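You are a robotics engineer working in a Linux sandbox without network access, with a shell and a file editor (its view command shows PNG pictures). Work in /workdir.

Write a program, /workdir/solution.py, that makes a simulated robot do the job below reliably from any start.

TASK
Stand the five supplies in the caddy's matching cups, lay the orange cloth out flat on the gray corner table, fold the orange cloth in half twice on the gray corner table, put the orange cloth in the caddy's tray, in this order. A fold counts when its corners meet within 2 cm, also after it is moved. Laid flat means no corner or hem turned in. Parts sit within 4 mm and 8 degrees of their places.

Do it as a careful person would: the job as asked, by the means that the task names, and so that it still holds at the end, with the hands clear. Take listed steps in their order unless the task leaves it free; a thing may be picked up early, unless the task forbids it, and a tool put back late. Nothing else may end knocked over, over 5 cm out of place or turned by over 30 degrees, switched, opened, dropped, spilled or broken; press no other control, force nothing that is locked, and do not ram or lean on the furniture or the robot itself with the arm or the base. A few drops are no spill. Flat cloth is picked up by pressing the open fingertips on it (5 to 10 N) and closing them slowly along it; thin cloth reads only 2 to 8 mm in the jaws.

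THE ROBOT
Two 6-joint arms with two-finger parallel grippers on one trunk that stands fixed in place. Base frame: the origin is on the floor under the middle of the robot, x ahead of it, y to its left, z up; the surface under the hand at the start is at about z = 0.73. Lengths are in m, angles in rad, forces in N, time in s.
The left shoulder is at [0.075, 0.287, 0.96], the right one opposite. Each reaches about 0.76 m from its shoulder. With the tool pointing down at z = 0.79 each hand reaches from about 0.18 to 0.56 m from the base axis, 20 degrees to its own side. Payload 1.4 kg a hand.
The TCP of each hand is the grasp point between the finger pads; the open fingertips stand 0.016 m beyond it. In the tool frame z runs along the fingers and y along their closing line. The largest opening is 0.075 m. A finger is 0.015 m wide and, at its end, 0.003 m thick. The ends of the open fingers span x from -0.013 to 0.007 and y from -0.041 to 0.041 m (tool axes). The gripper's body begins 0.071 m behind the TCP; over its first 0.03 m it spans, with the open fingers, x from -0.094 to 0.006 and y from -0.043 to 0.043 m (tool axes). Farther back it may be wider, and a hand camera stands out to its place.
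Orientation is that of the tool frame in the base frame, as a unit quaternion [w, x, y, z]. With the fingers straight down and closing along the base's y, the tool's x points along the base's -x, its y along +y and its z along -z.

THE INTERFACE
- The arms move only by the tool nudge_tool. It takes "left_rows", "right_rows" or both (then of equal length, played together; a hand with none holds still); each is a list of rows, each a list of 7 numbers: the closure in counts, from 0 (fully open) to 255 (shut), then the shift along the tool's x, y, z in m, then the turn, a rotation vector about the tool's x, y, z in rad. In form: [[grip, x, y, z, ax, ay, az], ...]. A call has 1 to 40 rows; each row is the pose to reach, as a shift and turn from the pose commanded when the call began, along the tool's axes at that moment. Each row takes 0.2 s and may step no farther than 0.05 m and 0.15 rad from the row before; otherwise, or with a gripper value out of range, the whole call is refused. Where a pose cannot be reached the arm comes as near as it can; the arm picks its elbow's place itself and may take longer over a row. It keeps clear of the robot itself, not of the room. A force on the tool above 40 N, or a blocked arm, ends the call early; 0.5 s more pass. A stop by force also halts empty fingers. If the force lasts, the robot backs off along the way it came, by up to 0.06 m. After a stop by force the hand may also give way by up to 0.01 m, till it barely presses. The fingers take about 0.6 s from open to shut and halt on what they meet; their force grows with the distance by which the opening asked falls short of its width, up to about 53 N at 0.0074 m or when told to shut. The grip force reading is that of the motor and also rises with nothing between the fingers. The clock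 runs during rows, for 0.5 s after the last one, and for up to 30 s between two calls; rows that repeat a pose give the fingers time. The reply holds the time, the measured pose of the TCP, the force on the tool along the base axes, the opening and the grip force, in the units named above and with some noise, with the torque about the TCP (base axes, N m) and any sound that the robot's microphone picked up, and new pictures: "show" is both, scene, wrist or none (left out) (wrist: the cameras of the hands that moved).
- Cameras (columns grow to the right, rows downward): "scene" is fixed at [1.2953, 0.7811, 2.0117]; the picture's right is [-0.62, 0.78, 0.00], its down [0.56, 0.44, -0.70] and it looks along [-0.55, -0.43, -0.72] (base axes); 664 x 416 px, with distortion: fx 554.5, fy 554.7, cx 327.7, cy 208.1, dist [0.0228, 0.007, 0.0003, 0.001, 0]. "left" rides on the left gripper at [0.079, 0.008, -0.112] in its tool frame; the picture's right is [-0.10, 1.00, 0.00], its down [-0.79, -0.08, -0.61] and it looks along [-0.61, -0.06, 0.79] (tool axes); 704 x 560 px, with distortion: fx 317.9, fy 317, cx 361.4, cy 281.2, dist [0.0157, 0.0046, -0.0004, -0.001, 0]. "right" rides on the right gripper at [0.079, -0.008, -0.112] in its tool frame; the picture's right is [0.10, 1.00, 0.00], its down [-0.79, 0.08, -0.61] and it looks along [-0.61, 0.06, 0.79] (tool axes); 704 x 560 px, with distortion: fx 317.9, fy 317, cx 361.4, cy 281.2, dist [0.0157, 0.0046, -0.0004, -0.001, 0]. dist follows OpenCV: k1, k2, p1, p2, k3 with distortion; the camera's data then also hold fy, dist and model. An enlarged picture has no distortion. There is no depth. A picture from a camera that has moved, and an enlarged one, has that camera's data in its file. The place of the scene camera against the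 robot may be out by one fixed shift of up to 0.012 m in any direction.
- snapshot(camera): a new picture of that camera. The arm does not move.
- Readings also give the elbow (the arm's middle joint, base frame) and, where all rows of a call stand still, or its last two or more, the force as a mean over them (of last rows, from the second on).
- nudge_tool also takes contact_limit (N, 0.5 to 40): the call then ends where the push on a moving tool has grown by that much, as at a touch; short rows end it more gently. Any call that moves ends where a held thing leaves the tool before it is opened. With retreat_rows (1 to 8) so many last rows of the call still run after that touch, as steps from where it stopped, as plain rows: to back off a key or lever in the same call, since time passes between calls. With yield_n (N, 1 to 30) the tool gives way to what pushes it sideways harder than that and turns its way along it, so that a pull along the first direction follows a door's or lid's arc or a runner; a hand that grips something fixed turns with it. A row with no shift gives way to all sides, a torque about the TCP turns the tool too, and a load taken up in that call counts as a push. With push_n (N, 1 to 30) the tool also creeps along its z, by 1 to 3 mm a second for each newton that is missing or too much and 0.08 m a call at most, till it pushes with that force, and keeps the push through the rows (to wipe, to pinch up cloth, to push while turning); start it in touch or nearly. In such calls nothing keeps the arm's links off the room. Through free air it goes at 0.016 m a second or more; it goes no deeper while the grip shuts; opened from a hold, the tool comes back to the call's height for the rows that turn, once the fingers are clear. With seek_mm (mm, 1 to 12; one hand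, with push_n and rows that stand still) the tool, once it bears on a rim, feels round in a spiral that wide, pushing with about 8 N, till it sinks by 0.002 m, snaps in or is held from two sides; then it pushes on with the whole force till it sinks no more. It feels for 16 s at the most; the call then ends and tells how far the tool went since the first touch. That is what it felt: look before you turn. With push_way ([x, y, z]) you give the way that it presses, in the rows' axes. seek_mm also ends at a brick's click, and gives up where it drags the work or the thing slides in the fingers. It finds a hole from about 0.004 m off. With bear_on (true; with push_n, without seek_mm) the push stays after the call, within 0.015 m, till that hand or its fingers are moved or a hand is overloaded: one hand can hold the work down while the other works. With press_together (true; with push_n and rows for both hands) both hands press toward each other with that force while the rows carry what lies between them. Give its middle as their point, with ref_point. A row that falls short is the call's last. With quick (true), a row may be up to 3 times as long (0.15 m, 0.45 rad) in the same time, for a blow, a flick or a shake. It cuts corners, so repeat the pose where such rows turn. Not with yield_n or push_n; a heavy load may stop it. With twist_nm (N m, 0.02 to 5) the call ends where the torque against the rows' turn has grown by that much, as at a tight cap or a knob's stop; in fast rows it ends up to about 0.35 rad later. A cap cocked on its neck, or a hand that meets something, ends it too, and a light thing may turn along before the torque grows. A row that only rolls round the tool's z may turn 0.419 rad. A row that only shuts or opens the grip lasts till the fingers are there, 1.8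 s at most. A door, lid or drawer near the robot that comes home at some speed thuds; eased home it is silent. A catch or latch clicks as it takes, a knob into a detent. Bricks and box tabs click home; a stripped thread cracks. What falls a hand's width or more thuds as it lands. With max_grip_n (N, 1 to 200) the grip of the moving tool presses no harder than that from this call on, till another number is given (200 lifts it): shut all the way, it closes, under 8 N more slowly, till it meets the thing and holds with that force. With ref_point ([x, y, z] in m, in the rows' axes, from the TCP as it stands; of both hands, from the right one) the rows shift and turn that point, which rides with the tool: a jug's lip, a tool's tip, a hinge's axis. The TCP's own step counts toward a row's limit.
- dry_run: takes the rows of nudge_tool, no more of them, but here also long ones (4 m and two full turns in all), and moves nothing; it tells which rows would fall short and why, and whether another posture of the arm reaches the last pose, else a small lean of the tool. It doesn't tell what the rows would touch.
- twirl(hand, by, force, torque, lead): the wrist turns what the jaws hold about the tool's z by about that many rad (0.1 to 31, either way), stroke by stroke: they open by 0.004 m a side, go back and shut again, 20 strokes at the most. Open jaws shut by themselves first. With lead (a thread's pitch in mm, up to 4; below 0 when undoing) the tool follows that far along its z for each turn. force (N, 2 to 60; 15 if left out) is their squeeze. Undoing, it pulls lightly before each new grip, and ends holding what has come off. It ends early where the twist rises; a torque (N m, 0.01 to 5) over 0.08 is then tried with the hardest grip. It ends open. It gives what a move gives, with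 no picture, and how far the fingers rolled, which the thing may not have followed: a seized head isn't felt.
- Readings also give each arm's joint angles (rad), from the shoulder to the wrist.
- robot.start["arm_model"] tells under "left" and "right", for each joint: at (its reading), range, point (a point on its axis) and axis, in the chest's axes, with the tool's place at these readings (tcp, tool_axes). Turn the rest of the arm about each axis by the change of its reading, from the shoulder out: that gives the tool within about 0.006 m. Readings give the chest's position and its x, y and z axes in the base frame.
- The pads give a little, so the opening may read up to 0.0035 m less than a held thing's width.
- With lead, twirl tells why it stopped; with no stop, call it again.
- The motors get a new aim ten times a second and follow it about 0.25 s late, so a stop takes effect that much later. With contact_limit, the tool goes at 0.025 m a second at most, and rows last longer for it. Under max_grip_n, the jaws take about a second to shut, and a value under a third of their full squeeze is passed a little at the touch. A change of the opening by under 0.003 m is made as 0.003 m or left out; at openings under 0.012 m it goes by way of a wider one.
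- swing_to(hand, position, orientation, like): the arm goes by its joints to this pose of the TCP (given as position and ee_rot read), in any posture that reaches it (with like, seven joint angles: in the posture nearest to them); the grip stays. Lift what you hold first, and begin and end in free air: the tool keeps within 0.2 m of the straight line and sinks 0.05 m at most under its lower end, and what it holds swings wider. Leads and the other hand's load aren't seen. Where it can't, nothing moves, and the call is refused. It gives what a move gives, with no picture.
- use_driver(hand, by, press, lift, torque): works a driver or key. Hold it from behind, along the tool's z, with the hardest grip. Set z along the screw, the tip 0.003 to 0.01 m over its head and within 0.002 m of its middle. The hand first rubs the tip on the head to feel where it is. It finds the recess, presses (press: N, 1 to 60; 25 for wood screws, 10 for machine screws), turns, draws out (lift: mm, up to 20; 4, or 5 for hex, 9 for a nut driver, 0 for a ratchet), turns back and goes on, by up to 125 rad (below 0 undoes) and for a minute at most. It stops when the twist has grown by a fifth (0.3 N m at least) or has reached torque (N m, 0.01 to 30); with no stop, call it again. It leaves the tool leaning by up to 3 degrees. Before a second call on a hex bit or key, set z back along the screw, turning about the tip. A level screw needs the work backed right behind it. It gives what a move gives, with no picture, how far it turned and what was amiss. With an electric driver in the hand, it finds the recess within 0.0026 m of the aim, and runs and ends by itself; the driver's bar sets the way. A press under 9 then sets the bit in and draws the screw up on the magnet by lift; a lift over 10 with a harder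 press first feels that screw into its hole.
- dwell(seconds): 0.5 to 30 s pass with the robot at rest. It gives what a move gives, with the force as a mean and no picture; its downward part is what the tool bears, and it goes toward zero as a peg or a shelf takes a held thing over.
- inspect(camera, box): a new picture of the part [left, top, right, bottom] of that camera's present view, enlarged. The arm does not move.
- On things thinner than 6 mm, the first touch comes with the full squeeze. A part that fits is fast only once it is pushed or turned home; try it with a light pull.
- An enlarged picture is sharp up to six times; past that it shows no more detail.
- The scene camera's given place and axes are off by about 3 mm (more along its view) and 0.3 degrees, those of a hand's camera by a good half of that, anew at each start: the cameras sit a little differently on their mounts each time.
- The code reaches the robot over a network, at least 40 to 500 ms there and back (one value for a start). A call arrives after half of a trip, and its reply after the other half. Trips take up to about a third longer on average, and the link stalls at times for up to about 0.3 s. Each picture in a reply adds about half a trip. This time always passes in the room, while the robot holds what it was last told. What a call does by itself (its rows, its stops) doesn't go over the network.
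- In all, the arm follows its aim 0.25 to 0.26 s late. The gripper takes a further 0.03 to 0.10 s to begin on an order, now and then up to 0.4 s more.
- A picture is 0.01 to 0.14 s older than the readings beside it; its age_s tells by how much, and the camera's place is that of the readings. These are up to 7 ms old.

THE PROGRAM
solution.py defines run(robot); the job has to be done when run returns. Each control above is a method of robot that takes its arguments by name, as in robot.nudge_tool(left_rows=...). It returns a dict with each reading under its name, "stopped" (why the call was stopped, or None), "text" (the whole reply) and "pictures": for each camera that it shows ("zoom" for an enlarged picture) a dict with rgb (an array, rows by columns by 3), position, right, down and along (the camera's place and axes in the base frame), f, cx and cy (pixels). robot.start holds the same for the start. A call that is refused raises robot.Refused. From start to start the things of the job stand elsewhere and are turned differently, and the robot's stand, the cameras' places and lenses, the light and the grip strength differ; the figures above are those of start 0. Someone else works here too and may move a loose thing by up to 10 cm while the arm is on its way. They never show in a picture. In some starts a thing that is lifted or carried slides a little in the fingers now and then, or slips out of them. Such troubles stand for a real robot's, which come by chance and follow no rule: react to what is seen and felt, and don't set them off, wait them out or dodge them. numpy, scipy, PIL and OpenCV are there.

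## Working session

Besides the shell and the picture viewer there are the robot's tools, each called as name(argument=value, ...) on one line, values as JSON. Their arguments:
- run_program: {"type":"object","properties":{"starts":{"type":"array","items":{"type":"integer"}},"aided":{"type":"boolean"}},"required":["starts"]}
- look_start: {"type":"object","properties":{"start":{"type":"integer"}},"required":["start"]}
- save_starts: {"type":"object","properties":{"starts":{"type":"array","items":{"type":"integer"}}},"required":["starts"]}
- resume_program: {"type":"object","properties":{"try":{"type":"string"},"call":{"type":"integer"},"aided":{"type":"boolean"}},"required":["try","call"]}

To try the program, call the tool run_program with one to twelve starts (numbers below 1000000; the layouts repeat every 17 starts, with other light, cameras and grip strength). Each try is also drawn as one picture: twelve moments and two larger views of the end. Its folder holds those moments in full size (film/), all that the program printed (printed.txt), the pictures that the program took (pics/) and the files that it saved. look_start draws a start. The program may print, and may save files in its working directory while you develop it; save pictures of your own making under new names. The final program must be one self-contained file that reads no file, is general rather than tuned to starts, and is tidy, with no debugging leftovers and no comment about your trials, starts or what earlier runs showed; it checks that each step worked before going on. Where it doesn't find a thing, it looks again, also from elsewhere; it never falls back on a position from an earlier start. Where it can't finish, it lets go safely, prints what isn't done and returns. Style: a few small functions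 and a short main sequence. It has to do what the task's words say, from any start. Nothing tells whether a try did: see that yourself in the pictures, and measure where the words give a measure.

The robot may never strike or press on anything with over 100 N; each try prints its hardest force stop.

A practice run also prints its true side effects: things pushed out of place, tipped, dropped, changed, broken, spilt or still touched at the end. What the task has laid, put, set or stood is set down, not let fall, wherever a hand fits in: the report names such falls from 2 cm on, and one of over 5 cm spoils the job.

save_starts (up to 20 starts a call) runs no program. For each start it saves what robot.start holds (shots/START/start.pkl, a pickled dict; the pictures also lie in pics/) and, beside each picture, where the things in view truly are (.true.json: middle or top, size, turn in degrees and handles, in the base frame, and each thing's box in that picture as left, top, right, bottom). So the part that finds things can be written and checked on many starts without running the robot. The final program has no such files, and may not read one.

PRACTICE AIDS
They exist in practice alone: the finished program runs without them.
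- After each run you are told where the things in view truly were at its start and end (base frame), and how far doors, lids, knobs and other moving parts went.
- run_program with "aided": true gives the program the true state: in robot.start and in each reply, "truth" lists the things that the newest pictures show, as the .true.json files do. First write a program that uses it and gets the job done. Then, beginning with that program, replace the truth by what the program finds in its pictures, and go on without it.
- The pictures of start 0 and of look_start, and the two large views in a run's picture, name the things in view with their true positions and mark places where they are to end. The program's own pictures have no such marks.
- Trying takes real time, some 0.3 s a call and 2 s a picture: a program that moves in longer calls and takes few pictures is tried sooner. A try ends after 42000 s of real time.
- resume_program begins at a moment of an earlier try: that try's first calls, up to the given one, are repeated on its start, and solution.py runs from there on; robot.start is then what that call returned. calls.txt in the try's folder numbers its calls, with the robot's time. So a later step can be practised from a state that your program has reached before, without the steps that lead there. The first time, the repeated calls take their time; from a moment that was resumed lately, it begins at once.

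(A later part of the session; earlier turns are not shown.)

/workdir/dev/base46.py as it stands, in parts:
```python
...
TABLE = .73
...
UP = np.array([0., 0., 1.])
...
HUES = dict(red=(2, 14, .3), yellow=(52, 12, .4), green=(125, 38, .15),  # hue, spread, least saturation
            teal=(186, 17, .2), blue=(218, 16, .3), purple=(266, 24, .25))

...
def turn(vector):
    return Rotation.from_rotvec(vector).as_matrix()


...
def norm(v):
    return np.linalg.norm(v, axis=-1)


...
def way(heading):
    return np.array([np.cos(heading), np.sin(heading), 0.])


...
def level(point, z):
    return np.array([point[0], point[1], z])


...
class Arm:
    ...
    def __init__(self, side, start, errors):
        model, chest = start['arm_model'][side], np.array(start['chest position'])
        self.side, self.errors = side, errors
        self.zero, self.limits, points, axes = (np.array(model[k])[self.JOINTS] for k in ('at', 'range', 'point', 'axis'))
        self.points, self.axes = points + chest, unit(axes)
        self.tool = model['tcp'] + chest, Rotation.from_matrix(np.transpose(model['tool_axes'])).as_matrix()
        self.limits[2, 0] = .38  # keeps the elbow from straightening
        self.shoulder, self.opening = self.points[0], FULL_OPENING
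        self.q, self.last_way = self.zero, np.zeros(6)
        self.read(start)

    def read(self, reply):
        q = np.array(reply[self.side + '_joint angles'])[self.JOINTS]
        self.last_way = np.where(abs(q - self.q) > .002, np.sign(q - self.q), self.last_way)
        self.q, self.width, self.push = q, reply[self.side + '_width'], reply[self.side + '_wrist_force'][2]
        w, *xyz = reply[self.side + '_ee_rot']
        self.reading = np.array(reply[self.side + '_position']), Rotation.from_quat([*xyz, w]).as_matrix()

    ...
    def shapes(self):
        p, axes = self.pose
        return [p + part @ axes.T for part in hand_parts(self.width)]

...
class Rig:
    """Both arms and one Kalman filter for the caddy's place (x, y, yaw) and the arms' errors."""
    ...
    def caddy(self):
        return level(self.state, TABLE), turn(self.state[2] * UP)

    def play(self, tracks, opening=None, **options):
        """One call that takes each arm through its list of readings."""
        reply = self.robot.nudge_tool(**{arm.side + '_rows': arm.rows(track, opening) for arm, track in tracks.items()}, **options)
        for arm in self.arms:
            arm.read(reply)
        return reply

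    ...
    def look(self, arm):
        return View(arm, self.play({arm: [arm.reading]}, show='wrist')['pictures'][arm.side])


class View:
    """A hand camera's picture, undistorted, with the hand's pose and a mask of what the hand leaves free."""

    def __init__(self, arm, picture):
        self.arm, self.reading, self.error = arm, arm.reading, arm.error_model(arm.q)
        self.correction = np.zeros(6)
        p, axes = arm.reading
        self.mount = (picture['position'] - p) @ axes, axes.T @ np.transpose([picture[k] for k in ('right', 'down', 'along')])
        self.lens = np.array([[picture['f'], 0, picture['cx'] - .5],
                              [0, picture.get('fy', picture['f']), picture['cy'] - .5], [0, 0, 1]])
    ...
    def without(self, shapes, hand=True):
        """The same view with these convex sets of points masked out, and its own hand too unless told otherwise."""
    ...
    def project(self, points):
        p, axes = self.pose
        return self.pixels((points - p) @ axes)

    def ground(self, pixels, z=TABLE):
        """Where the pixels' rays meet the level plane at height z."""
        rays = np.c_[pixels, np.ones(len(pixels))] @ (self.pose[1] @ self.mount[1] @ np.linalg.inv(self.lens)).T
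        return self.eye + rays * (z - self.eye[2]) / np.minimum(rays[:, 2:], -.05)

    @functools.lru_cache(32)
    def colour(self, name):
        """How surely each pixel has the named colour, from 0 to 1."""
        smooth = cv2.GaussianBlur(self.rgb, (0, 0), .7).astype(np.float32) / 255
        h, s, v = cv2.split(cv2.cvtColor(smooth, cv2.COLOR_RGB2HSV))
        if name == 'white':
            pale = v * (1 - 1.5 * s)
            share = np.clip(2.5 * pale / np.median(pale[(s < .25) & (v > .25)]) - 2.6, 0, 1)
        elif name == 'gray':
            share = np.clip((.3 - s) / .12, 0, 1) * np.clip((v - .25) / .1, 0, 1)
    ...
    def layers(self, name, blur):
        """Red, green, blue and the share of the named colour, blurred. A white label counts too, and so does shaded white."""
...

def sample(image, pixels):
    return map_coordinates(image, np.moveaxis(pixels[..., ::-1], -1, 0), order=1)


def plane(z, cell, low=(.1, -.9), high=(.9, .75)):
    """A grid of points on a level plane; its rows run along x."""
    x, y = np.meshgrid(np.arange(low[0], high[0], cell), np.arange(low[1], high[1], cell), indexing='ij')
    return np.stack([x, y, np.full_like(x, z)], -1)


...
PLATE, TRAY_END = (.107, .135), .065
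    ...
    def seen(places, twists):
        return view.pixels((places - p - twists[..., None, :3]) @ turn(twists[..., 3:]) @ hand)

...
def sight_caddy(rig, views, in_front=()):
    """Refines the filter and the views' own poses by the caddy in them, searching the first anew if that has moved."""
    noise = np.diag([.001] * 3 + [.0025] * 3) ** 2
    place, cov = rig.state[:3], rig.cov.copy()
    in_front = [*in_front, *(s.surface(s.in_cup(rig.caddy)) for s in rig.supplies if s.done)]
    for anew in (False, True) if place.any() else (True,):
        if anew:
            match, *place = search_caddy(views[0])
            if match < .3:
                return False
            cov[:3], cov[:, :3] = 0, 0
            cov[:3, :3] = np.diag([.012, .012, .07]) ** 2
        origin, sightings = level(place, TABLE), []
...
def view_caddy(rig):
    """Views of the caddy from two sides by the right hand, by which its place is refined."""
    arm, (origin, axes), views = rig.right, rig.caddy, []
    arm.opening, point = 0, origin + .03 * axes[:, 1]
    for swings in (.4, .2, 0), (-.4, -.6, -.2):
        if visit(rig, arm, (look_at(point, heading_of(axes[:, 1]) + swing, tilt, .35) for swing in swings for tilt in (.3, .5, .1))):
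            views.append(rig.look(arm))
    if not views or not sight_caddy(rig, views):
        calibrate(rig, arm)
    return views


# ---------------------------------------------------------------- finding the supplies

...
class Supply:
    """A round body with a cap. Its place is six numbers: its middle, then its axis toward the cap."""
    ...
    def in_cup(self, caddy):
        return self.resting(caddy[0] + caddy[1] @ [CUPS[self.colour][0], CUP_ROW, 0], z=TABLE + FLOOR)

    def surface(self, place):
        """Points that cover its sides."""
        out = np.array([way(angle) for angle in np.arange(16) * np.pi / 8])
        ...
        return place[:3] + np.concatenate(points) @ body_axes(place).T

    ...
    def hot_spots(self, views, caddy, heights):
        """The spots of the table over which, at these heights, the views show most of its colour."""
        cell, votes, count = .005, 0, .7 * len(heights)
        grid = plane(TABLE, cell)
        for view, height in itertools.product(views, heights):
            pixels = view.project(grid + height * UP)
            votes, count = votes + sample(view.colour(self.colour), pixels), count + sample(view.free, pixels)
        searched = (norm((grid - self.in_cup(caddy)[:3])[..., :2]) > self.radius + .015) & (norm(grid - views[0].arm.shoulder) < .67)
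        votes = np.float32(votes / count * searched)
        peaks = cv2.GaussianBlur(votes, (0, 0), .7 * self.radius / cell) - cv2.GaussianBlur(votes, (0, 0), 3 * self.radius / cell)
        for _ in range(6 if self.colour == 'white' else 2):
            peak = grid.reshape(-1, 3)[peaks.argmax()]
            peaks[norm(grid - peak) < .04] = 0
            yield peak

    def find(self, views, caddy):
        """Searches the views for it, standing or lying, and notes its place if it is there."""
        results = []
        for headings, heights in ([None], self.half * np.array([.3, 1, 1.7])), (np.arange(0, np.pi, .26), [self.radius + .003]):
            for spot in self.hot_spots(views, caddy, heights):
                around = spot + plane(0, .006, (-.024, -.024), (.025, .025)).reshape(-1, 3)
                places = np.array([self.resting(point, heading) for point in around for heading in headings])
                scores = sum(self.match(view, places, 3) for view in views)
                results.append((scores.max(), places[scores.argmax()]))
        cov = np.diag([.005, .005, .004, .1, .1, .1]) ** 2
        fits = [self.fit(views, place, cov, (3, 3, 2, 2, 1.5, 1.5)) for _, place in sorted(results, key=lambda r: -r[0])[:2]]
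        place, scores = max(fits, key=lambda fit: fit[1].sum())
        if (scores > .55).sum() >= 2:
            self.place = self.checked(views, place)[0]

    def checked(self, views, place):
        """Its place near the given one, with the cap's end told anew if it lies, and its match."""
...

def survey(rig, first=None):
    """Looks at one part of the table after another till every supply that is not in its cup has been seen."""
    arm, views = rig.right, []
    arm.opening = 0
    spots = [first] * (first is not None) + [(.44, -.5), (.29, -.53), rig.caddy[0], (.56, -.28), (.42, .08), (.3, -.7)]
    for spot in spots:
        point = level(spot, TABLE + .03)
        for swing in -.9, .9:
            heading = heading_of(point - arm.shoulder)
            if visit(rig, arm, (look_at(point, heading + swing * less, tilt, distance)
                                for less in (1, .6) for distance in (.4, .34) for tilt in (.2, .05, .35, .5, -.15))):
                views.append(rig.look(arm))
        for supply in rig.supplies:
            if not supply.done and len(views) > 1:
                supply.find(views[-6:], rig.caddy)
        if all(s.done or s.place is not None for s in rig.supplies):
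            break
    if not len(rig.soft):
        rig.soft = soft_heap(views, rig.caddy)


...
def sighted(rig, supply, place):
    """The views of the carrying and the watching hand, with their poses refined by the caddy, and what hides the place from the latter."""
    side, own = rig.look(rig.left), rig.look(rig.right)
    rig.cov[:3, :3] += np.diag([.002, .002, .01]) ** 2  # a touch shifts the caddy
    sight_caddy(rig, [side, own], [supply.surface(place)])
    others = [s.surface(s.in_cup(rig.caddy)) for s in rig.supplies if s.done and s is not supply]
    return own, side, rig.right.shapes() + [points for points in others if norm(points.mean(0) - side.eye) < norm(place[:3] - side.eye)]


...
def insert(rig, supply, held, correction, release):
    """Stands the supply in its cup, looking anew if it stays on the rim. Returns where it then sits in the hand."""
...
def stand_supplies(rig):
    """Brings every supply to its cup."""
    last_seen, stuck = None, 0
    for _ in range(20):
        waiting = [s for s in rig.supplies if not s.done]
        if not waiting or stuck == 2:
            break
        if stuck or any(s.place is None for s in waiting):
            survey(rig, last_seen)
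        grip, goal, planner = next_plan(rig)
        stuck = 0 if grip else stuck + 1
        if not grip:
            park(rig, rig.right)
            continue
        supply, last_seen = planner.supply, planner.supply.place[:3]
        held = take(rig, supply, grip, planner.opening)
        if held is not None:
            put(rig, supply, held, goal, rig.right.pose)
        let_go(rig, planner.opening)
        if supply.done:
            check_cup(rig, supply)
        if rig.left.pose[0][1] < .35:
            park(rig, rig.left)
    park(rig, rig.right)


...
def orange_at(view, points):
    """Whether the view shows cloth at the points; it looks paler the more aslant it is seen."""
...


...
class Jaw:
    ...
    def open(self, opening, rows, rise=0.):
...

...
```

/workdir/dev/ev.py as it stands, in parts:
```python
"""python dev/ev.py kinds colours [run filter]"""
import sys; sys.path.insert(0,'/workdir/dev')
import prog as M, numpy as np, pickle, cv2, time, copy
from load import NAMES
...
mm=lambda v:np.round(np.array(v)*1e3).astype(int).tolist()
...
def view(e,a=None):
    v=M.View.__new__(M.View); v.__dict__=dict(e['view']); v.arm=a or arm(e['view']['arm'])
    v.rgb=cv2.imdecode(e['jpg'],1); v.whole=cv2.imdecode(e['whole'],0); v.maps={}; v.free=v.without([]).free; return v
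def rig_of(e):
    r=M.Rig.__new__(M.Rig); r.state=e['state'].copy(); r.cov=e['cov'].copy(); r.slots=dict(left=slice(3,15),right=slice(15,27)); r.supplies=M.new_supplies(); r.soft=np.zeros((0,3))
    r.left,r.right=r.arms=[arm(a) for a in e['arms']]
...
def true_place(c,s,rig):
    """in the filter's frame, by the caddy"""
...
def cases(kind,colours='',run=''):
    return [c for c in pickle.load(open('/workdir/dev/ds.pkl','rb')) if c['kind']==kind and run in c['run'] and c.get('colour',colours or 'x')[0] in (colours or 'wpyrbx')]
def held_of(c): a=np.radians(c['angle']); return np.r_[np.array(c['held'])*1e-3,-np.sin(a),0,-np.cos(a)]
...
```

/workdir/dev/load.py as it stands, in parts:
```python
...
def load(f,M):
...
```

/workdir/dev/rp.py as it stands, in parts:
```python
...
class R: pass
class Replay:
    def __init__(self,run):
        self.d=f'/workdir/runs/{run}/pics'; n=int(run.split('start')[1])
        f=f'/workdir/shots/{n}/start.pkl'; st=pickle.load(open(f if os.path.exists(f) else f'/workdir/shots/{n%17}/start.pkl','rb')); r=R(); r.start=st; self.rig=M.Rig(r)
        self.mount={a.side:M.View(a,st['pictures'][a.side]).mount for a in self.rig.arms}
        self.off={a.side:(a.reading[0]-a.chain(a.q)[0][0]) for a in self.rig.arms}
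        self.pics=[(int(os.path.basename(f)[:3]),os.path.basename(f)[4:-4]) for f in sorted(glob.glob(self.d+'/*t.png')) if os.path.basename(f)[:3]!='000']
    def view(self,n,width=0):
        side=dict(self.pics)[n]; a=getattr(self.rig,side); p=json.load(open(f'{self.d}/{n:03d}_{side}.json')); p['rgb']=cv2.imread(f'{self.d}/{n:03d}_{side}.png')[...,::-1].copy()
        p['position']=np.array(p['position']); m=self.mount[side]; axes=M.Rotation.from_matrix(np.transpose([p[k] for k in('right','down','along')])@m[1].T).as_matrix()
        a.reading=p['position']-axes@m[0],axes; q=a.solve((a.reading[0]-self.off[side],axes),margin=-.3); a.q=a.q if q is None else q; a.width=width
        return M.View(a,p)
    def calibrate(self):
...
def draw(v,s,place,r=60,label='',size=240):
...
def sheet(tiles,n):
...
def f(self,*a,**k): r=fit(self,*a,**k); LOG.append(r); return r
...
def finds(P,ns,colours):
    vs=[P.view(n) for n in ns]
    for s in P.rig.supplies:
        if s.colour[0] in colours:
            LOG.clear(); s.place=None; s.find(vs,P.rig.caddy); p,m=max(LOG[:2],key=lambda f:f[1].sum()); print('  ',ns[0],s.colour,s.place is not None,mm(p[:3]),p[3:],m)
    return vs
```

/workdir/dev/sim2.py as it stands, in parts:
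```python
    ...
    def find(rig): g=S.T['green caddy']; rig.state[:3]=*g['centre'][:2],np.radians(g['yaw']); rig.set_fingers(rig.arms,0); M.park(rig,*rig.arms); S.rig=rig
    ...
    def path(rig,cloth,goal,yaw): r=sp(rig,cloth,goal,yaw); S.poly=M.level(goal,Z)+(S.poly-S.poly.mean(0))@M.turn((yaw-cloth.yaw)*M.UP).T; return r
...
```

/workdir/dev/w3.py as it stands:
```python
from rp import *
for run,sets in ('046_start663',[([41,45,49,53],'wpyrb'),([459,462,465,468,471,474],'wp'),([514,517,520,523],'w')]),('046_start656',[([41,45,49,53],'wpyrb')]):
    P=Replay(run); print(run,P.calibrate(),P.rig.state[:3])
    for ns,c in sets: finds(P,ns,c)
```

```bash
cd /workdir; cp -r src dev/old/src046; cat dev/sub.py; cat dev/mk.sh dev/c.sh; cat dev/exp31.py; cat src/h_main.py; grep -n "\.rgb" src/*.py | cut -c1-150
```

```text
def sub(f,a,b,n=1):
    f=f if '/' in f else __import__('glob').glob(f'/workdir/src/{f}_*.py')[0]
    s=open(f).read(); assert s.count(a)>=1,(f,a); open(f,'w').write(s.replace(a,b) if n==0 else s.replace(a,b,n))
def cut(f,a,b,new):
    f=f if '/' in f else __import__('glob').glob(f'/workdir/src/{f}_*.py')[0]
    s=open(f).read(); i=s.index(a); j=s.index(b,i) if b else len(s); open(f,'w').write(s[:i]+new+s[j:])
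#!/bin/bash
cd /workdir; cat src/[a-z]_*.py > dev/prog.py
# usage: sh dev/c.sh STATE_RUN|- FILES...
cd /workdir; sh dev/mk.sh; S=$1; shift; cat dev/prog.py dev/dbg.py dev/sup.py dev/log2.py > solution.py; [ $S != - ] && python dev/state.py $S >> solution.py; for f in "$@"; do cat dev/$f.py >> solution.py; done; python dev/lint.py solution.py
DBG['cap']=1400


# ---------------------------------------------------------------- the job

def find_caddy(rig):
    rig.set_fingers(rig.arms, 0)
    park(rig, *rig.arms)
    for arm in rig.arms:
        calibrate(rig, arm)
        park(rig, arm)


def run(robot):
    rig = Rig(robot)
    steps = [find_caddy, stand_supplies, lay_flat, fold_once, fold_again, put_in_tray]
    try:
        while steps:
            steps[0](rig)
            steps.pop(0)
        park(rig, *rig.arms)
    except (Failed, robot.Refused) as trouble:
        print('Stopped:', trouble)
        with contextlib.suppress(robot.Refused):
            set_free(rig)
    undone = [f'stand the {s.name} in its cup' for s in rig.supplies if not s.done] + [step.__name__.replace('_', ' ') for step in steps]
    print('Not done: ' + ', '.join(undone) if undone else 'Done.')
src/a_base.py:337:        self.rgb, self.whole = (cv2.undistort(image, self.lens, np.array(picture.get('dist', [0.] * 5)))
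src/a_base.py:376:        smooth = cv2.GaussianBlur(self.rgb, (0, 0), .7).astype(np.float32) / 255
src/a_base.py:400:        return cv2.GaussianBlur(np.float32(np.dstack([self.rgb, share])), (0, 0), .8 * blur)
src/a_base.py:506:    image = view.rgb.astype(np.float32)
src/b_find.py:85:        bright = (sample(np.float32(view.rgb.max(2)), pixels) * sample(view.free, pixels)).mean(1)
```

```bash
cd /workdir; python - <<'E'
import sys; sys.path.insert(0,'dev'); from sub import *
sub('a',"purple=(266, 24, .25))","purple=(270, 30, .25))")
sub('a',"""        self.q, self.last_way = self.zero, np.zeros(6)
        self.read(start)
""","""        self.q, self.last_way, self.tint = self.zero, np.zeros(6), 1
        self.read(start)
        self.tint = View(self, start['pictures'][side]).table_tint()
""")
sub('a','''"""A hand camera's picture, undistorted, with the hand's pose''','''"""A hand camera's picture, undistorted and white-balanced, with the hand's pose''')
sub('a',"""        self.rgb, self.whole = (cv2.undistort(image, self.lens, np.array(picture.get('dist', [0.] * 5)))
                               for image in (picture['rgb'], np.ones(picture['rgb'].shape[:2], np.uint8)))
""","""        self.rgb, self.whole = (cv2.undistort(cv2.convertScaleAbs(image), self.lens, np.array(picture.get('dist', [0.] * 5)))
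                               for image in (picture['rgb'] / arm.tint, np.ones(picture['rgb'].shape[:2])))
""")
sub('a',"""    @functools.lru_cache(32)
    def colour""",'''    def table_tint(self):
        """The colour that the light and the camera give the gray table, its green taken as 1."""
        pixels = self.project(plane(TABLE, .01, (.2, -.7), (.6, .4)))
        colours = cv2.remap(self.rgb, np.float32(pixels), None, cv2.INTER_NEAREST)[sample(self.free, pixels) > 0]
        colours = colours[colours.min(1) > np.maximum(.66 * colours.max(1), 60)]
        return np.median(colours / colours[:, 1:2], 0)

    @functools.lru_cache(32)
    def colour''')
sub('b',"""        grid = plane(TABLE, cell)
        for view, height in itertools.product(views, heights):
            pixels = view.project(grid + height * UP)
            votes, count = votes + sample(view.colour(self.colour), pixels), count + sample(view.free, pixels)
""","""        grid = plane(TABLE, cell)
        x, y, _ = np.moveaxis((grid - caddy[0]) @ caddy[1], -1, 0)
        in_tray = (abs(x) < PLATE[0]) & (-PLATE[1] < y) & (y < TRAY_END)
        for view, height in itertools.product(views, heights):
            pixels = view.project(grid + height * UP)
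            votes, count = votes + sample(view.colour(self.colour), pixels), count + sample(view.free, pixels)
            if self.colour == 'white':  # in the green tray it stands out even when it is shaded
                votes += .5 * in_tray * sample(view.colour('gray'), pixels)
""")
sub('b',"""def survey(rig, first=None):
    \"\"\"Looks at one part of the table after another till every supply that is not in its cup has been seen.\"\"\"
    arm, views = rig.right, []
""","""def survey(rig, wanted, first=None):
    \"\"\"Looks at one part of the table after another till the wanted supplies have been seen.\"\"\"
    arm, views = rig.right, []
""")
sub('b',"""                views.append(rig.look(arm))
        for supply in rig.supplies:
            if not supply.done and len(views) > 1:
                supply.find(views[-6:], rig.caddy)
        if all(s.done or s.place is not None for s in rig.supplies):
            break
""","""                views.append(rig.look(arm).without(rig.in_cups()))
        for supply in wanted if len(views) > 1 else []:
            supply.find(views[-6:], rig.caddy)
        if all(supply.place is not None for supply in wanted):
            break
""")
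sub('a',"""    def play(self, tracks""",'''    def in_cups(self, besides=None):
        """The shapes of the supplies that stand in their cups."""
        return [s.surface(s.in_cup(self.caddy)) for s in self.supplies if s.done and s is not besides]

    def play(self, tracks''')
sub('a',"""    in_front = [*in_front, *(s.surface(s.in_cup(rig.caddy)) for s in rig.supplies if s.done)]""","""    in_front = [*in_front, *rig.in_cups()]""")
sub('d',"""    others = [s.surface(s.in_cup(rig.caddy)) for s in rig.supplies if s.done and s is not supply]
    return own, side, rig.right.shapes() + [points for points in others if norm(points.mean(0) - side.eye) < norm(place[:3] - side.eye)]""",
"""    nearer = [points for points in rig.in_cups(supply) if norm(points.mean(0) - side.eye) < norm(place[:3] - side.eye)]
    return own, side, rig.right.shapes() + nearer""")
sub('d',"""        if stuck or any(s.place is None for s in waiting):
            survey(rig, last_seen)
""","""        wanted = [s for s in waiting if stuck or s.place is None]
        if wanted:
            survey(rig, wanted, last_seen)
""")
sub('dev/rp.py',"""            LOG.clear(); s.place=None""","""            LOG.clear(); s.place=None""")
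sub('dev/rp.py',"""        self.pics=[""","""        self.tints()
        self.pics=[""")
sub('dev/rp.py',"""    def view(self""","""    def tints(self):
        for a in self.rig.arms if hasattr(M.View,'table_tint') else []:
            self.pics=[(0,a.side)]; a.tint=1; a.tint=self.view(0,.075).table_tint()
    def view(self""")
sub('dev/rp.py',"vs=[P.view(n) for n in ns]","vs=[P.view(n) for n in ns]\n    if hasattr(P.rig,'in_cups'): vs=[v.without(P.rig.in_cups()) for v in vs]")
sub('dev/w3.py',"    for ns,c in sets: finds(P,ns,c)","    for ns,c in sets:\n        for s in P.rig.supplies[:3]: s.done=ns[0]>400\n        finds(P,ns,c)")
sub('dev/w3.py',"([514,517,520,523],'w')","([514,517,520,523],'w'),([468,471,474,478,481,484],'w'),([527,530,533,536,539,542],'w'),([481,484],'w')")
E
sh dev/mk.sh; grep -n "survey" src/*.py dev/sup.py dev/log2.py dev/sim2.py | cut -c1-200; cd dev; python w3.py
```

```text
src/b_find.py:151:def survey(rig, wanted, first=None):
src/d_supplies.py:230:            survey(rig, wanted, last_seen)
dev/sup.py:15:wrap('survey',lambda r,rig,*a:[(s.colour,s.place is not None and int(s.place[5]>.9)) for s in rig.supplies if not s.done]); 
046_start663 [True, True, True, True, True, True, True, True] [ 0.38 -0.14 -1.71]
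   41 blue True [429, -343, 774] [-0.09 -0.06  0.99] [-0.1   0.68  0.    0.68]
   41 yellow True [289, -432, 763] [0.03 0.07 1.  ] [0.73 0.77 0.68 0.42]
   41 red True [358, -391, 782] [0.06 0.03 1.  ] [0.65 0.51 0.83 0.95]
   41 white False [422, -535, 760] [-0.11  0.91  0.4 ] [0.28 0.56 0.53 0.49]
   41 purple True [364, -467, 788] [-0. -0.  1.] [0.52 0.57 0.67 0.93]
   459 white False [325, -113, 753] [-0.32  0.95 -0.06] [0.   0.45 0.   0.64 0.   0.4 ]
   459 purple True [362, -461, 786] [-0.01  0.01  1.  ] [0.8  0.9  0.7  0.88 0.39 0.61]
   514 white False [316, -114, 759] [-0.35  0.92 -0.17] [0.   0.82 0.   0.54]
   468 white False [314, -123, 763] [-0.35  0.92 -0.19] [0.53 0.   0.33 0.48 0.68 0.  ]
   527 white True [311, -123, 766] [-0.45  0.86 -0.23] [0.   0.24 0.41 0.75 0.   0.73]
   481 white False [307, -114, 754] [-0.42  0.86 -0.27] [0.76 0.  ]
046_start656 [True, True, True, True, True, True, True, True] [ 0.38 -0.23 -1.65]
   41 blue True [454, -476, 764] [0.03 0.03 1.  ] [1.07 0.9  0.88 0.07]
   41 yellow True [282, -538, 760] [0.   0.17 0.99] [0.55 0.08 0.62 0.32]
   41 red True [326, -459, 777] [0.02 0.02 1.  ] [0.82 1.04 1.07 0.91]
   41 white True [398, -612, 756] [-0.07  0.96  0.29] [0.61 0.65 0.52 0.59]
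   41 purple True [190, -559, 776] [-0.02  0.03  1.  ] [0.3  0.   0.77 0.77]
```

```bash
cd /workdir/dev; cat > w5.py <<'E'
from rp import *
P=Replay('046_start663'); P.calibrate(); T=[]; s=P.rig.supplies[3]
for ns in [41,45,49,53],[468,474,481,484]:
    for o in P.rig.supplies[:3]: o.done=ns[0]>400
    vs=finds(P,ns,'w'); p,m=max(LOG[:2],key=lambda f:f[1].sum())
    T+=[draw(v,s,p,60,'%.2f'%k,300) for v,k in zip(vs,m)]
    for v in vs:
        w=copy.copy(v); w.rgb=np.uint8(np.dstack([v.layers('white',1.5)[...,3]]*3)*255); T.append(draw(w,s,p,60,'',300))
sheet(T,4)
E
python w5.py
```

```text
   41 white False [422, -535, 760] [-0.11  0.91  0.4 ] [0.28 0.56 0.53 0.49]
   468 white False [314, -123, 764] [-0.37  0.91 -0.17] [0.54 0.31 0.69 0.  ]
```

View /workdir/dev/s1.png

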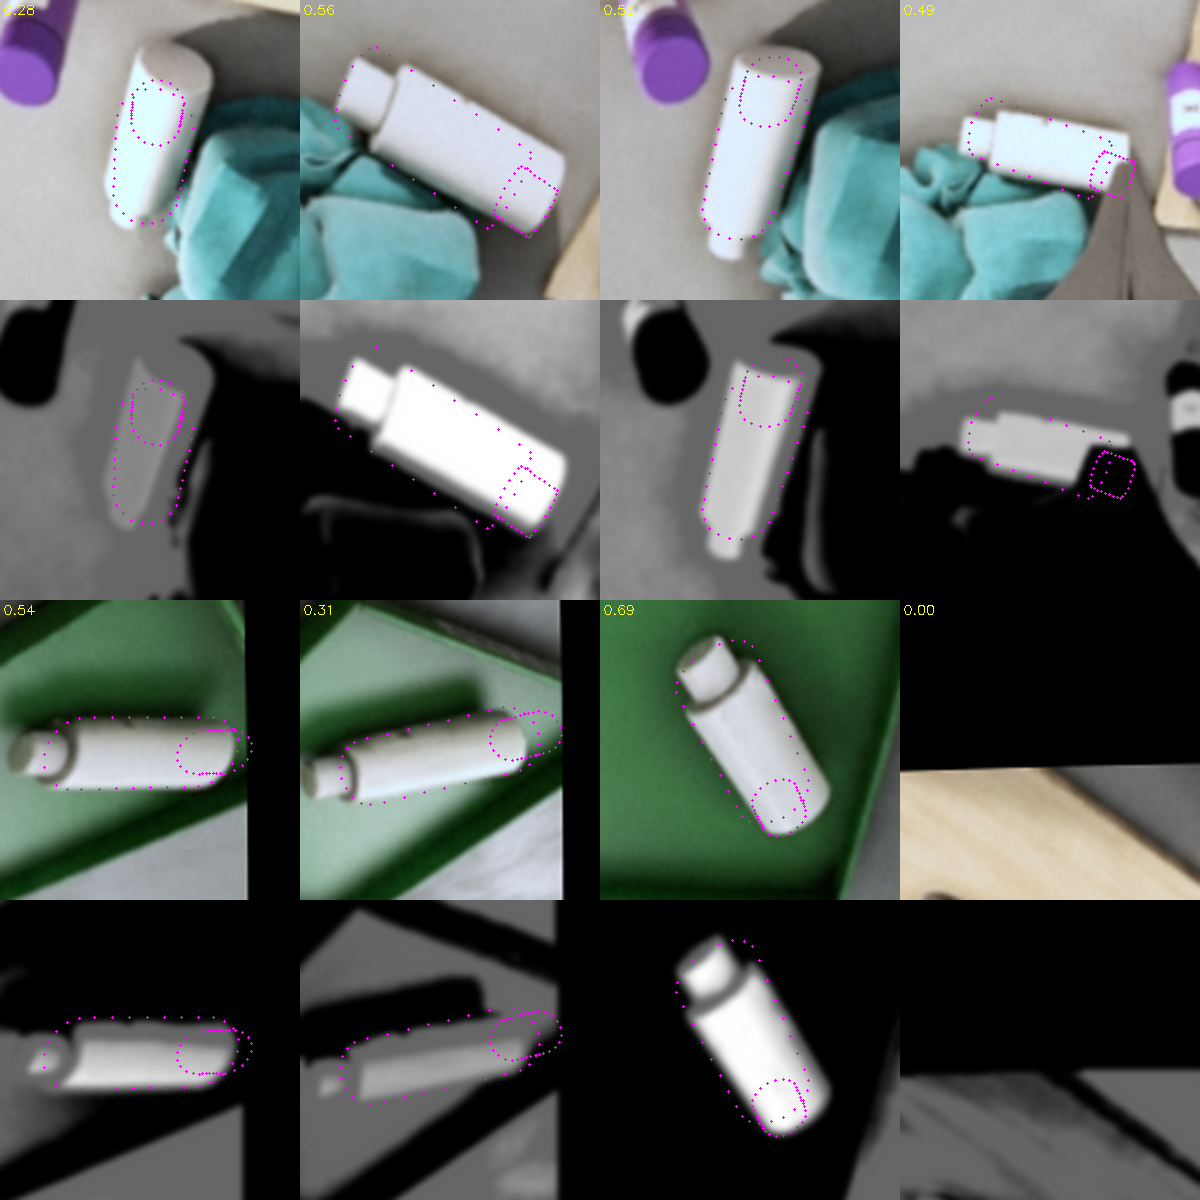

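```bash
cd /workdir; python - <<'E'
import sys; sys.path.insert(0,'dev'); from sub import *
sub('a',"self.q, self.last_way, self.tint = self.zero, np.zeros(6), 1","self.q, self.last_way, self.tint = self.zero, np.zeros(6), np.ones(3)")
sub('a',"""        self.rgb, self.whole = (cv2.undistort(cv2.convertScaleAbs(image), self.lens, np.array(picture.get('dist', [0.] * 5)))
                               for image in (picture['rgb'] / arm.tint, np.ones(picture['rgb'].shape[:2])))
""","""        self.rgb, self.whole = (cv2.undistort(image, self.lens, np.array(picture.get('dist', [0.] * 5)))
                               for image in (balanced(picture['rgb'], arm.tint), np.ones(picture['rgb'].shape[:2], np.uint8)))
""")
sub('a','''def sample(image, pixels):''','''def balanced(rgb, tint):
    """The picture with the tint taken out, but for its highlights, which have none."""
    return np.uint8(np.dstack([np.interp(rgb[..., k], (0, 200 * tint[k], 255), (0, 200, 255)) + .5 for k in range(3)]))


def sample(image, pixels):''')
sub('b',"""        for headings, heights in ([None], self.half * np.array([.3, 1, 1.7])), (np.arange(0, np.pi, .26), [self.radius + .003]):
""","""        standing = [None], self.half * np.array([.3, 1, 1.7])
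        lying = np.arange(0, np.pi * len(self.sections), .26), [self.radius + .003]
        for headings, heights in standing, lying:
""")
sub('dev/rp.py',"a.tint=1;","a.tint=np.ones(3);")
sub('dev/ev.py',"import prog as M, numpy as np, pickle, cv2, time, copy","import numpy as np, pickle, cv2, time, copy, os, importlib, functools\nM=importlib.import_module(os.environ.get('PROG','prog'))\n@functools.lru_cache(None)\ndef tints(run):\n    import rp; M.Supply.fit=rp.fit; return {a.side:a.tint for a in rp.Replay(run).rig.arms}")
sub('dev/ev.py',"v.maps={};","v.maps={}\n    if hasattr(M,'balanced') and 'run' in e and 'tint' not in e['view']['arm']: v.rgb=M.balanced(v.rgb,tints(e['run'])[v.arm.side])\n   ")
sub('dev/ev.py',"    return [c for c in pickle.load(open('/workdir/dev/ds.pkl','rb')) if","    D=pickle.load(open('/workdir/dev/ds.pkl','rb'))\n    for c in D:\n        for e in c['es']: e['run']=c['run']\n    return [c for c in D if")
E
sh dev/mk.sh; cd dev; (python w3.py > /tmp/o1 2>&1 &) ; python - <<'E'
import pickle,collections
D=pickle.load(open('ds.pkl','rb')); print(collections.Counter(c['kind'] for c in D),sorted(set(c['run'] for c in D)))
E
for d in ../runs/0[34]*; do [ -f $d/log.txt ] && grep -q " take " $d/log.txt && echo -n "$(basename $d) "; done; sleep 45; cat /tmp/o1
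```

```text
Counter({'take': 191, 'regard': 153, 'survey': 51}) ['039_start224', '039_start242', '039_start261', '039_start279', '039_start298', '039_start306', '039_start331', '039_start350', '039_start370', '039_start388', '039_start407', '040_start409', '040_start427', '040_start430', '040_start453', '040_start471', '040_start491', '040_start496', '040_start514', '040_start534', '040_start553', '040_start571', '040_start594']
037_start18 037_start36 039_start224 039_start242 039_start261 039_start279 039_start298 039_start306 039_start331 039_start350 039_start370 039_start388 039_start407 040_start409 040_start427 040_start430 040_start453 040_start471 040_start491 040_start496 040_start514 040_start534 040_start553 040_start571 040_start594 
```

```bash
cd /workdir/dev; sleep 15; cat /tmp/o1; export OMP_NUM_THREADS=1 OPENBLAS_NUM_THREADS=1; (PROG=base46 timeout 550 python ev.py tr wpyrb > /tmp/o2 2>&1 &) ; timeout 550 python ev.py tr wpyrb > /tmp/o3 2>&1; sleep 5; echo OLD; cat /tmp/o2; echo NEW; cat /tmp/o3
```

```text
046_start663 [True, True, True, True, True, True, True, True] [ 0.38 -0.14 -1.71]
   41 blue True [425, -347, 785] [-0.05  0.05  1.  ] [-0.2   0.76  0.    0.75]
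   41 yellow True [289, -434, 763] [0.   0.15 0.99] [0.96 0.71 0.73 0.48]
   41 red True [358, -391, 781] [0.05 0.03 1.  ] [0.69 0.53 0.83 0.98]
   41 white True [421, -537, 757] [-0.02 -1.    0.03] [0.46 0.84 0.58 0.64]
   41 purple True [363, -466, 787] [ 0.01 -0.04  1.  ] [0.56 0.69 0.6  0.83]
   459 white False [329, -119, 748] [ 0.53 -0.85 -0.03] [0.   0.43 0.   0.63 0.   0.43]
   459 purple True [361, -461, 786] [-0.01  0.01  1.  ] [0.8  0.99 0.67 0.91 0.42 0.71]
   514 white False [316, -113, 757] [-0.35  0.92 -0.16] [0.   0.82 0.   0.52]
   468 white True [313, -124, 764] [ 0.42 -0.85  0.32] [0.57 0.   0.37 0.68 0.7  0.  ]
   527 white True [316, -122, 758] [ 0.42 -0.9   0.1 ] [0.   0.33 0.68 0.69 0.   0.72]
   481 white False [314, -129, 760] [ 0.48 -0.87  0.09] [0.93 0.  ]
046_start656 [True, True, True, True, True, True, True, True] [ 0.38 -0.23 -1.65]
   41 blue True [454, -476, 763] [0.04 0.04 1.  ] [1.05 0.85 0.86 0.07]
   41 yellow False [282, -539, 764] [-0.01  0.09  1.  ] [0.43 0.14 0.58 0.47]
   41 red True [326, -459, 776] [0.02 0.02 1.  ] [0.82 1.06 1.05 0.91]
   41 white True [399, -613, 754] [-0.03 -1.    0.02] [0.54 0.88 0.68 0.71]
   41 purple True [188, -559, 773] [0.01 0.03 1.  ] [0.58 0.   0.74 0.43]
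OLD
yellow 35 low [(0.71, '_start224:1446'), (0.81, '_start298:152'), (0.88, '_start298:1127'), (0.88, '_start553:146')] neg [0.45, 0.53, 0.65, 1.04] err [(9, 0, '_start306:179'), (10, 1, '_start331:126'), (8, 0, '_start407:196'), (8, 0, '_start409:133')]
red 28 low [(0.8, '_start331:823'), (0.92, '_start331:1041'), (0.97, '_start331:636'), (0.98, '_start331:1007')] neg [-0.01, 0.06, 0.99, 1.16] err []
purple 37 low [(0.58, '_start514:531'), (0.64, '_start298:606'), (0.67, '_start407:509'), (0.69, '_start331:883')] neg [0.13, 0.2, 0.35, 0.38] err [(17, 0, '_start298:606'), (9, 1, '_start306:298'), (8, 0, '_start407:456'), (2, 176, '_start453:371'), (2, 178, '_start453:406'), (3, 176, '_start453:436'), (11, 2, '_start453:502')]
white 48 low [(0.5, '_start407:351'), (0.54, '_start514:361'), (0.55, '_start553:568'), (0.58, '_start571:374')] neg [0.46, 0.5, 0.52, 0.72] err [(8, 179, '_start242:326'), (3, 177, '_start242:368'), (2, 179, '_start261:332'), (5, 177, '_start261:372'), (7, 178, '_start306:370'), (5, 177, '_start306:415'), (3, 179, '_start514:284'), (2, 177, '_start514:321')]
blue 35 low [(0.65, '_start224:653'), (0.7, '_start407:126'), (0.74, '_start553:410'), (0.76, '_start370:426')] neg [0.39, 0.43, 0.51, 0.52] err [(3, 178, '_start224:547'), (2, 174, '_start224:593'), (12, 0, '_start306:112'), (5, 179, '_start331:429'), (4, 175, '_start331:475'), (5, 177, '_start370:337'), (2, 177, '_start370:378'), (10, 1, '_start388:112'), (5, 179, '_start496:241'), (5, 175, '_start496:276')]
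(93s)
Traceback (most recent call last):
  File "/workdir/dev/ev.py", line 72, in <module>
    t=time.time(); dict(t=takes,r=regards,s=surveys)[k](*sys.argv[2:]); print('(%.0fs)'%(time.time()-t))
                   ~~~~~~~~~~~~~~~~~~~~~~~~~~~~~~~~~~~~^^^^^^^^^^^^^^^
  File "/workdir/dev/ev.py", line 56, in regards
    held,cor=M.regard(rig,s,held_of(c)); place=M.in_room(M.twisted(rig.right.pose,cor),held)
                            ~~~~~~~^^^
  File "/workdir/dev/ev.py", line 33, in held_of
    def held_of(c): a=np.radians(c['angle']); return np.r_[np.array(c['held'])*1e-3,-np.sin(a),0,-np.cos(a)]
                                                           ~~~~~~~~^^^^^^^^^^^
ValueError: setting an array element with a sequence. The requested array has an inhomogeneous shape after 1 dimensions. The detected shape was (3,) + inhomogeneous part.
NEW
yellow 35 low [(0.71, '_start224:1446'), (0.81, '_start298:152'), (0.88, '_start298:1127'), (0.9, '_start553:146')] neg [0.45, 0.45, 0.47, 0.69] err [(9, 0, '_start306:179'), (10, 1, '_start331:126'), (8, 0, '_start407:196'), (8, 0, '_start409:133')]
red 28 low [(0.8, '_start331:823'), (0.92, '_start331:1041'), (0.97, '_start407:263'), (0.98, '_start331:636')] neg [-0.02, 0.05, 0.99, 1.17] err []
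purple 37 low [(0.65, '_start298:606'), (0.66, '_start514:531'), (0.7, '_start407:509'), (0.73, '_start331:721')] neg [0.17, 0.37, 0.41, 0.56] err [(11, 1, '_start224:1358'), (17, 0, '_start298:606'), (9, 1, '_start306:298'), (8, 0, '_start407:456'), (2, 176, '_start453:371'), (2, 178, '_start453:406'), (3, 176, '_start453:436'), (10, 2, '_start453:502')]
white 48 low [(0.48, '_start407:351'), (0.51, '_start514:361'), (0.56, '_start553:568'), (0.57, '_start553:461')] neg [0.45, 0.47, 0.51, 0.58] err [(8, 179, '_start242:326'), (3, 177, '_start242:368'), (2, 179, '_start261:332'), (5, 177, '_start261:372'), (7, 178, '_start306:370'), (5, 177, '_start306:415'), (3, 179, '_start514:284'), (2, 177, '_start514:321')]
blue 35 low [(0.65, '_start224:653'), (0.69, '_start407:126'), (0.76, '_start370:426'), (0.76, '_start553:410')] neg [0.43, 0.51, 0.52, 0.57] err [(3, 178, '_start224:547'), (2, 174, '_start224:593'), (12, 0, '_start306:112'), (5, 178, '_start331:429'), (4, 175, '_start331:475'), (8, 1, '_start331:530'), (5, 177, '_start370:337'), (2, 177, '_start370:378'), (10, 1, '_start388:112'), (4, 179, '_start496:241'), (5, 175, '_start496:276')]
(102s)
Traceback (most recent call last):
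  File "/workdir/dev/ev.py", line 72, in <module>
    t=time.time(); dict(t=takes,r=regards,s=surveys)[k](*sys.argv[2:]); print('(%.0fs)'%(time.time()-t))
                   ~~~~~~~~~~~~~~~~~~~~~~~~~~~~~~~~~~~~^^^^^^^^^^^^^^^
  File "/workdir/dev/ev.py", line 56, in regards
    held,cor=M.regard(rig,s,held_of(c)); place=M.in_room(M.twisted(rig.right.pose,cor),held)
                            ~~~~~~~^^^
  File "/workdir/dev/ev.py", line 33, in held_of
    def held_of(c): a=np.radians(c['angle']); return np.r_[np.array(c['held'])*1e-3,-np.sin(a),0,-np.cos(a)]
                                                           ~~~~~~~~^^^^^^^^^^^
ValueError: setting an array element with a sequence. The requested array has an inhomogeneous shape after 1 dimensions. The detected shape was (3,) + inhomogeneous part.
```

```bash
cd /workdir/dev; python - <<'E'
import pickle
D=pickle.load(open('ds.pkl','rb')); print([(c['held'],c['angle']) for c in D if c['kind']=='regard'][::25])
E
cat sup.py; cat > w6.py <<'E'
from ev import *
fit=M.Supply.fit; LOG=[]
def f(self,*a,**k): r=fit(self,*a,**k); LOG.append(r); return r
out={}
for c in cases('survey',''):
    if c['t']>200: continue
    rig=rig_of(c['es'][-1]); vs=[view(e) for e in c['es'][:4]]; M.Supply.fit=f
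    for s in rig.supplies:
        P=true_place(c,s,rig); LOG.clear(); s.place=None; s.find(vs,rig.caddy); p,m=max(LOG[:2],key=lambda f:f[1].sum()); e=mm(M.norm(p[:3]-P[:3]))
        out.setdefault(s.colour,[]).append(('%d'%(100*np.sort(m)[-2]))+('' if e<15 else f'(BAD{e} {c["run"][-3:]})'))
for k,o in out.items(): print(k,*o)
E
export OMP_NUM_THREADS=1 OPENBLAS_NUM_THREADS=1; (PROG=base46 timeout 550 python w6.py > /tmp/o2 2>&1 &) ; timeout 550 python w6.py > /tmp/o3 2>&1; echo OLD; cat /tmp/o2; echo NEW; cat /tmp/o3
```

```text
[([2, 0, 17], 8.0), ([7, 0, 16], 28.0), ([-1, 0, 10], -39.0), ([-2, 0, 3], -2.0), (([-18, 0, 23], 0.0238, [0.9]), -46.0), (([-9, 0, 18], 0.0334, [0.6]), -41.0), (([13, 0, 20], 0.0147, [1.2]), 32.0)]

def _reg(r,rig,s,held0,**k):
    held,c=r; place=in_room(twisted(rig.right.pose,c),held); t=DBG['T'].get(s.name); k=DBG['T'].get('green caddy'); o=''
    if t and k:
        C=(level(k['centre'],TABLE),turn(np.radians(k['yaw'])*UP)); o=f"err{mm(place[:3]-s.in_cup(rig.caddy)[:3]-(t['centre']-s.in_cup(C)[:3]))} tilt {np.degrees(np.arccos(place[5])):.0f}/{t['tilt']}"
    return f"{s.colour} held{mm(held[:3])} {np.degrees(np.arctan2(-held[3],-held[5])):.0f} corr{mm(c[:3])} off{mm(place[:3]-s.half*place[3:]-s.in_cup(rig.caddy)[:3]+s.half*UP)} m{DBG['m']} {o}"
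_fit=Supply.fit
def _f(self,*a,**k): r=_fit(self,*a,**k); DBG['m']=r[1].round(1).tolist(); DBG['ms']=DBG.get('ms',[])[-1:]+[r[1].round(2).tolist()]; return r
Supply.fit=_f
_steer=Landing.steer
def _s(self,*shifts): _steer(self,*shifts); DBG.setdefault('st',[]).append(('W' if len(shifts[0])==2 else '')+','.join(map(str,mm(self.off)))+'/%.0f'%self.arm.push)
Landing.steer=_s
wrap('aim',lambda r,l,h:(len(DBG.get('st',[])),DBG.pop('st',[0])[-1:]),Landing); wrap('enter',lambda r,l:(bool(r),' '.join(DBG.pop('st',[]))),Landing); wrap('rest',lambda r,l:' '.join(DBG.pop('st',[])),Landing)
wrap('regard',_reg); wrap('take',lambda r,rig,s,g,o:(s.colour,r is not None and mm(r[:3]),rig.right.width,DBG['m'])); wrap('put',lambda r,rig,s,h,g,*a:(s.colour,g,bool(s.done)))
wrap('survey',lambda r,rig,*a:[(s.colour,s.place is not None and int(s.place[5]>.9)) for s in rig.supplies if not s.done]); 
def _cc(r,rig,s):
    t=DBG['T'].get(s.name); k=DBG['T'].get('green caddy'); o=t and k and (mm(t['centre']-s.in_cup((level(k['centre'],TABLE),turn(np.radians(k['yaw'])*UP)))[:3]),t['tilt'])
    return s.colour,bool(s.done),DBG['ms'][-2:],o
wrap('check_cup',_cc)
def begin(robot):
    rig=Rig(robot); rig.set_fingers(rig.arms,0); park(rig,*rig.arms)
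    for arm in rig.arms: calibrate(rig,arm); park(rig,arm)
    return rig
def run_supplies(robot):
    rig=begin(robot)
    try: stand_supplies(rig)
    except Failed as e: print(e)
    park(rig,rig.right)
OLD
blue 83 88 91 99 92 67 79 75 87 104 98 80 71 82 84 81 100 93 82 88 102 86 49(BAD54 553) 100 70
yellow 123 108 95 113 117 96(BAD15 306) 113 118 109 113 88 107 99 89 101 115 114 120 110 94 92 118 116 103 111
red 117 109 80 97 102 81(BAD16 306) 115 87 97 97 113 81 88 88 110 117 93 102 103 110 109 109 117 113 84
white 77 63 95 92 57 66(BAD15 306) 90 21 69 83 93 69 65 62 72 93 84 81 82 60 78 79 76 64 86
purple 102 100 104 94 113 83(BAD17 306) 106 71 93 102 99 110 69 81 83 108 107 97 95 96 117 113 109 73 112
NEW
blue 103 90 92 99 92 67 99 99 87 104 101 77 70 82 85 83 101 93 92 86 101 84 72(BAD18 553) 101 69
yellow 123 105 94 112 118 96(BAD15 306) 113 117 108 113 83 109 97 98 103 115 112 119 110 105 97 117 115 103 110
red 117 111 80 95 93 81(BAD16 306) 116 86 99 97 117 81 90 88 112 116 94 102 103 111 107 109 118 111 83
white 77 85 95 90 78 88(BAD19 306) 91 19 83 82 92 70 73 65 71 91 82 78 81 83 82 78 75 81 86
purple 101 98 109 96 106 84(BAD17 306) 109 72 93 103 104 109 72 96 89 107 113 95 96 98 116 117 114 71 114
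```

```bash
cd /workdir; cat > dev/w7.py <<'E'
from rp import *
T1=[];T2=[]
for d in sorted(glob.glob('/workdir/shots/*')):
    st=pickle.load(open(d+'/start.pkl','rb')); r=R(); r.start=st; rig=M.Rig(r); name=d.split('/')[-1]
    tr=lambda side,n:next((t for t in json.load(open(f'{d}/pics/000_{side}.true.json'))['things'] if t['name']==n),None)
    v=M.View(rig.left,st['pictures']['left']); t=tr('left','orange cloth')
    if t:
        g=M.plane(M.TABLE,.004,(-.11,-.11),(.11,.11)).reshape(-1,3)@M.turn(np.radians(t['yaw'])*M.UP).T+M.level(t['centre'],0)
        ok=M.sample(v.free,v.project(g))>0
        if ok.sum()>300:
            G=M.plane(M.TABLE,.004,(.2,-.1),(.6,.7)).reshape(-1,3); far=(M.norm((G-t['centre'])[:,:2])>.26)&(M.sample(v.free,v.project(G))>0)
            im=v.rgb.copy()
            for p in v.project(g[ok][~M.orange_at(v,g[ok])]): cv2.circle(im,tuple(p.astype(int)),1,(0,0,255),-1)
            T1.append((M.orange_at(v,g[ok]).mean().round(2),name,M.orange_at(v,G[far]).mean().round(3),im))
    v=M.View(rig.right,st['pictures']['right']); t=tr('right','alcohol bottle'); s=rig.supplies[3]
    if t and 'box' in t:
        P=np.r_[t['centre'],M.way(np.radians(t['yaw']+90)) if t['tilt']>60 else M.UP]; l,tp,rr,b=t['box']; P[:3]=v.ground(np.array([[(l+rr)/2,(tp+b)/2]]),P[2])[0]
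        if M.sample(v.free,v.project(s.surface(P))).mean()>.8:
            p,m=s.checked([v],P); T2.append((m[0].round(2),name,draw(v,s,p,60,f'{name} {m[0]:.2f}',200)))
T1.sort(key=lambda t:t[0]); T2.sort(key=lambda t:t[0]); print(len(T1),[(float(t[0]),t[1]) for t in T1[:8]],max(t[2] for t in T1)); print([float(t[0]) for t in T2])
sheet([cv2.resize(t[3][:,144:],(200,200),interpolation=cv2.INTER_AREA) for t in T1[:7]]+[t[2] for t in T2[:7]],7)
E
cd dev; python w7.py
```

```text
Traceback (most recent call last):
  File "/workdir/dev/w7.py", line 8, in <module>
    g=M.plane(M.TABLE,.004,(-.11,-.11),(.11,.11)).reshape(-1,3)@M.turn(np.radians(t['yaw'])*M.UP).T+M.level(t['centre'],0)
                                                                                  ~^^^^^^^
KeyError: 'yaw'
```

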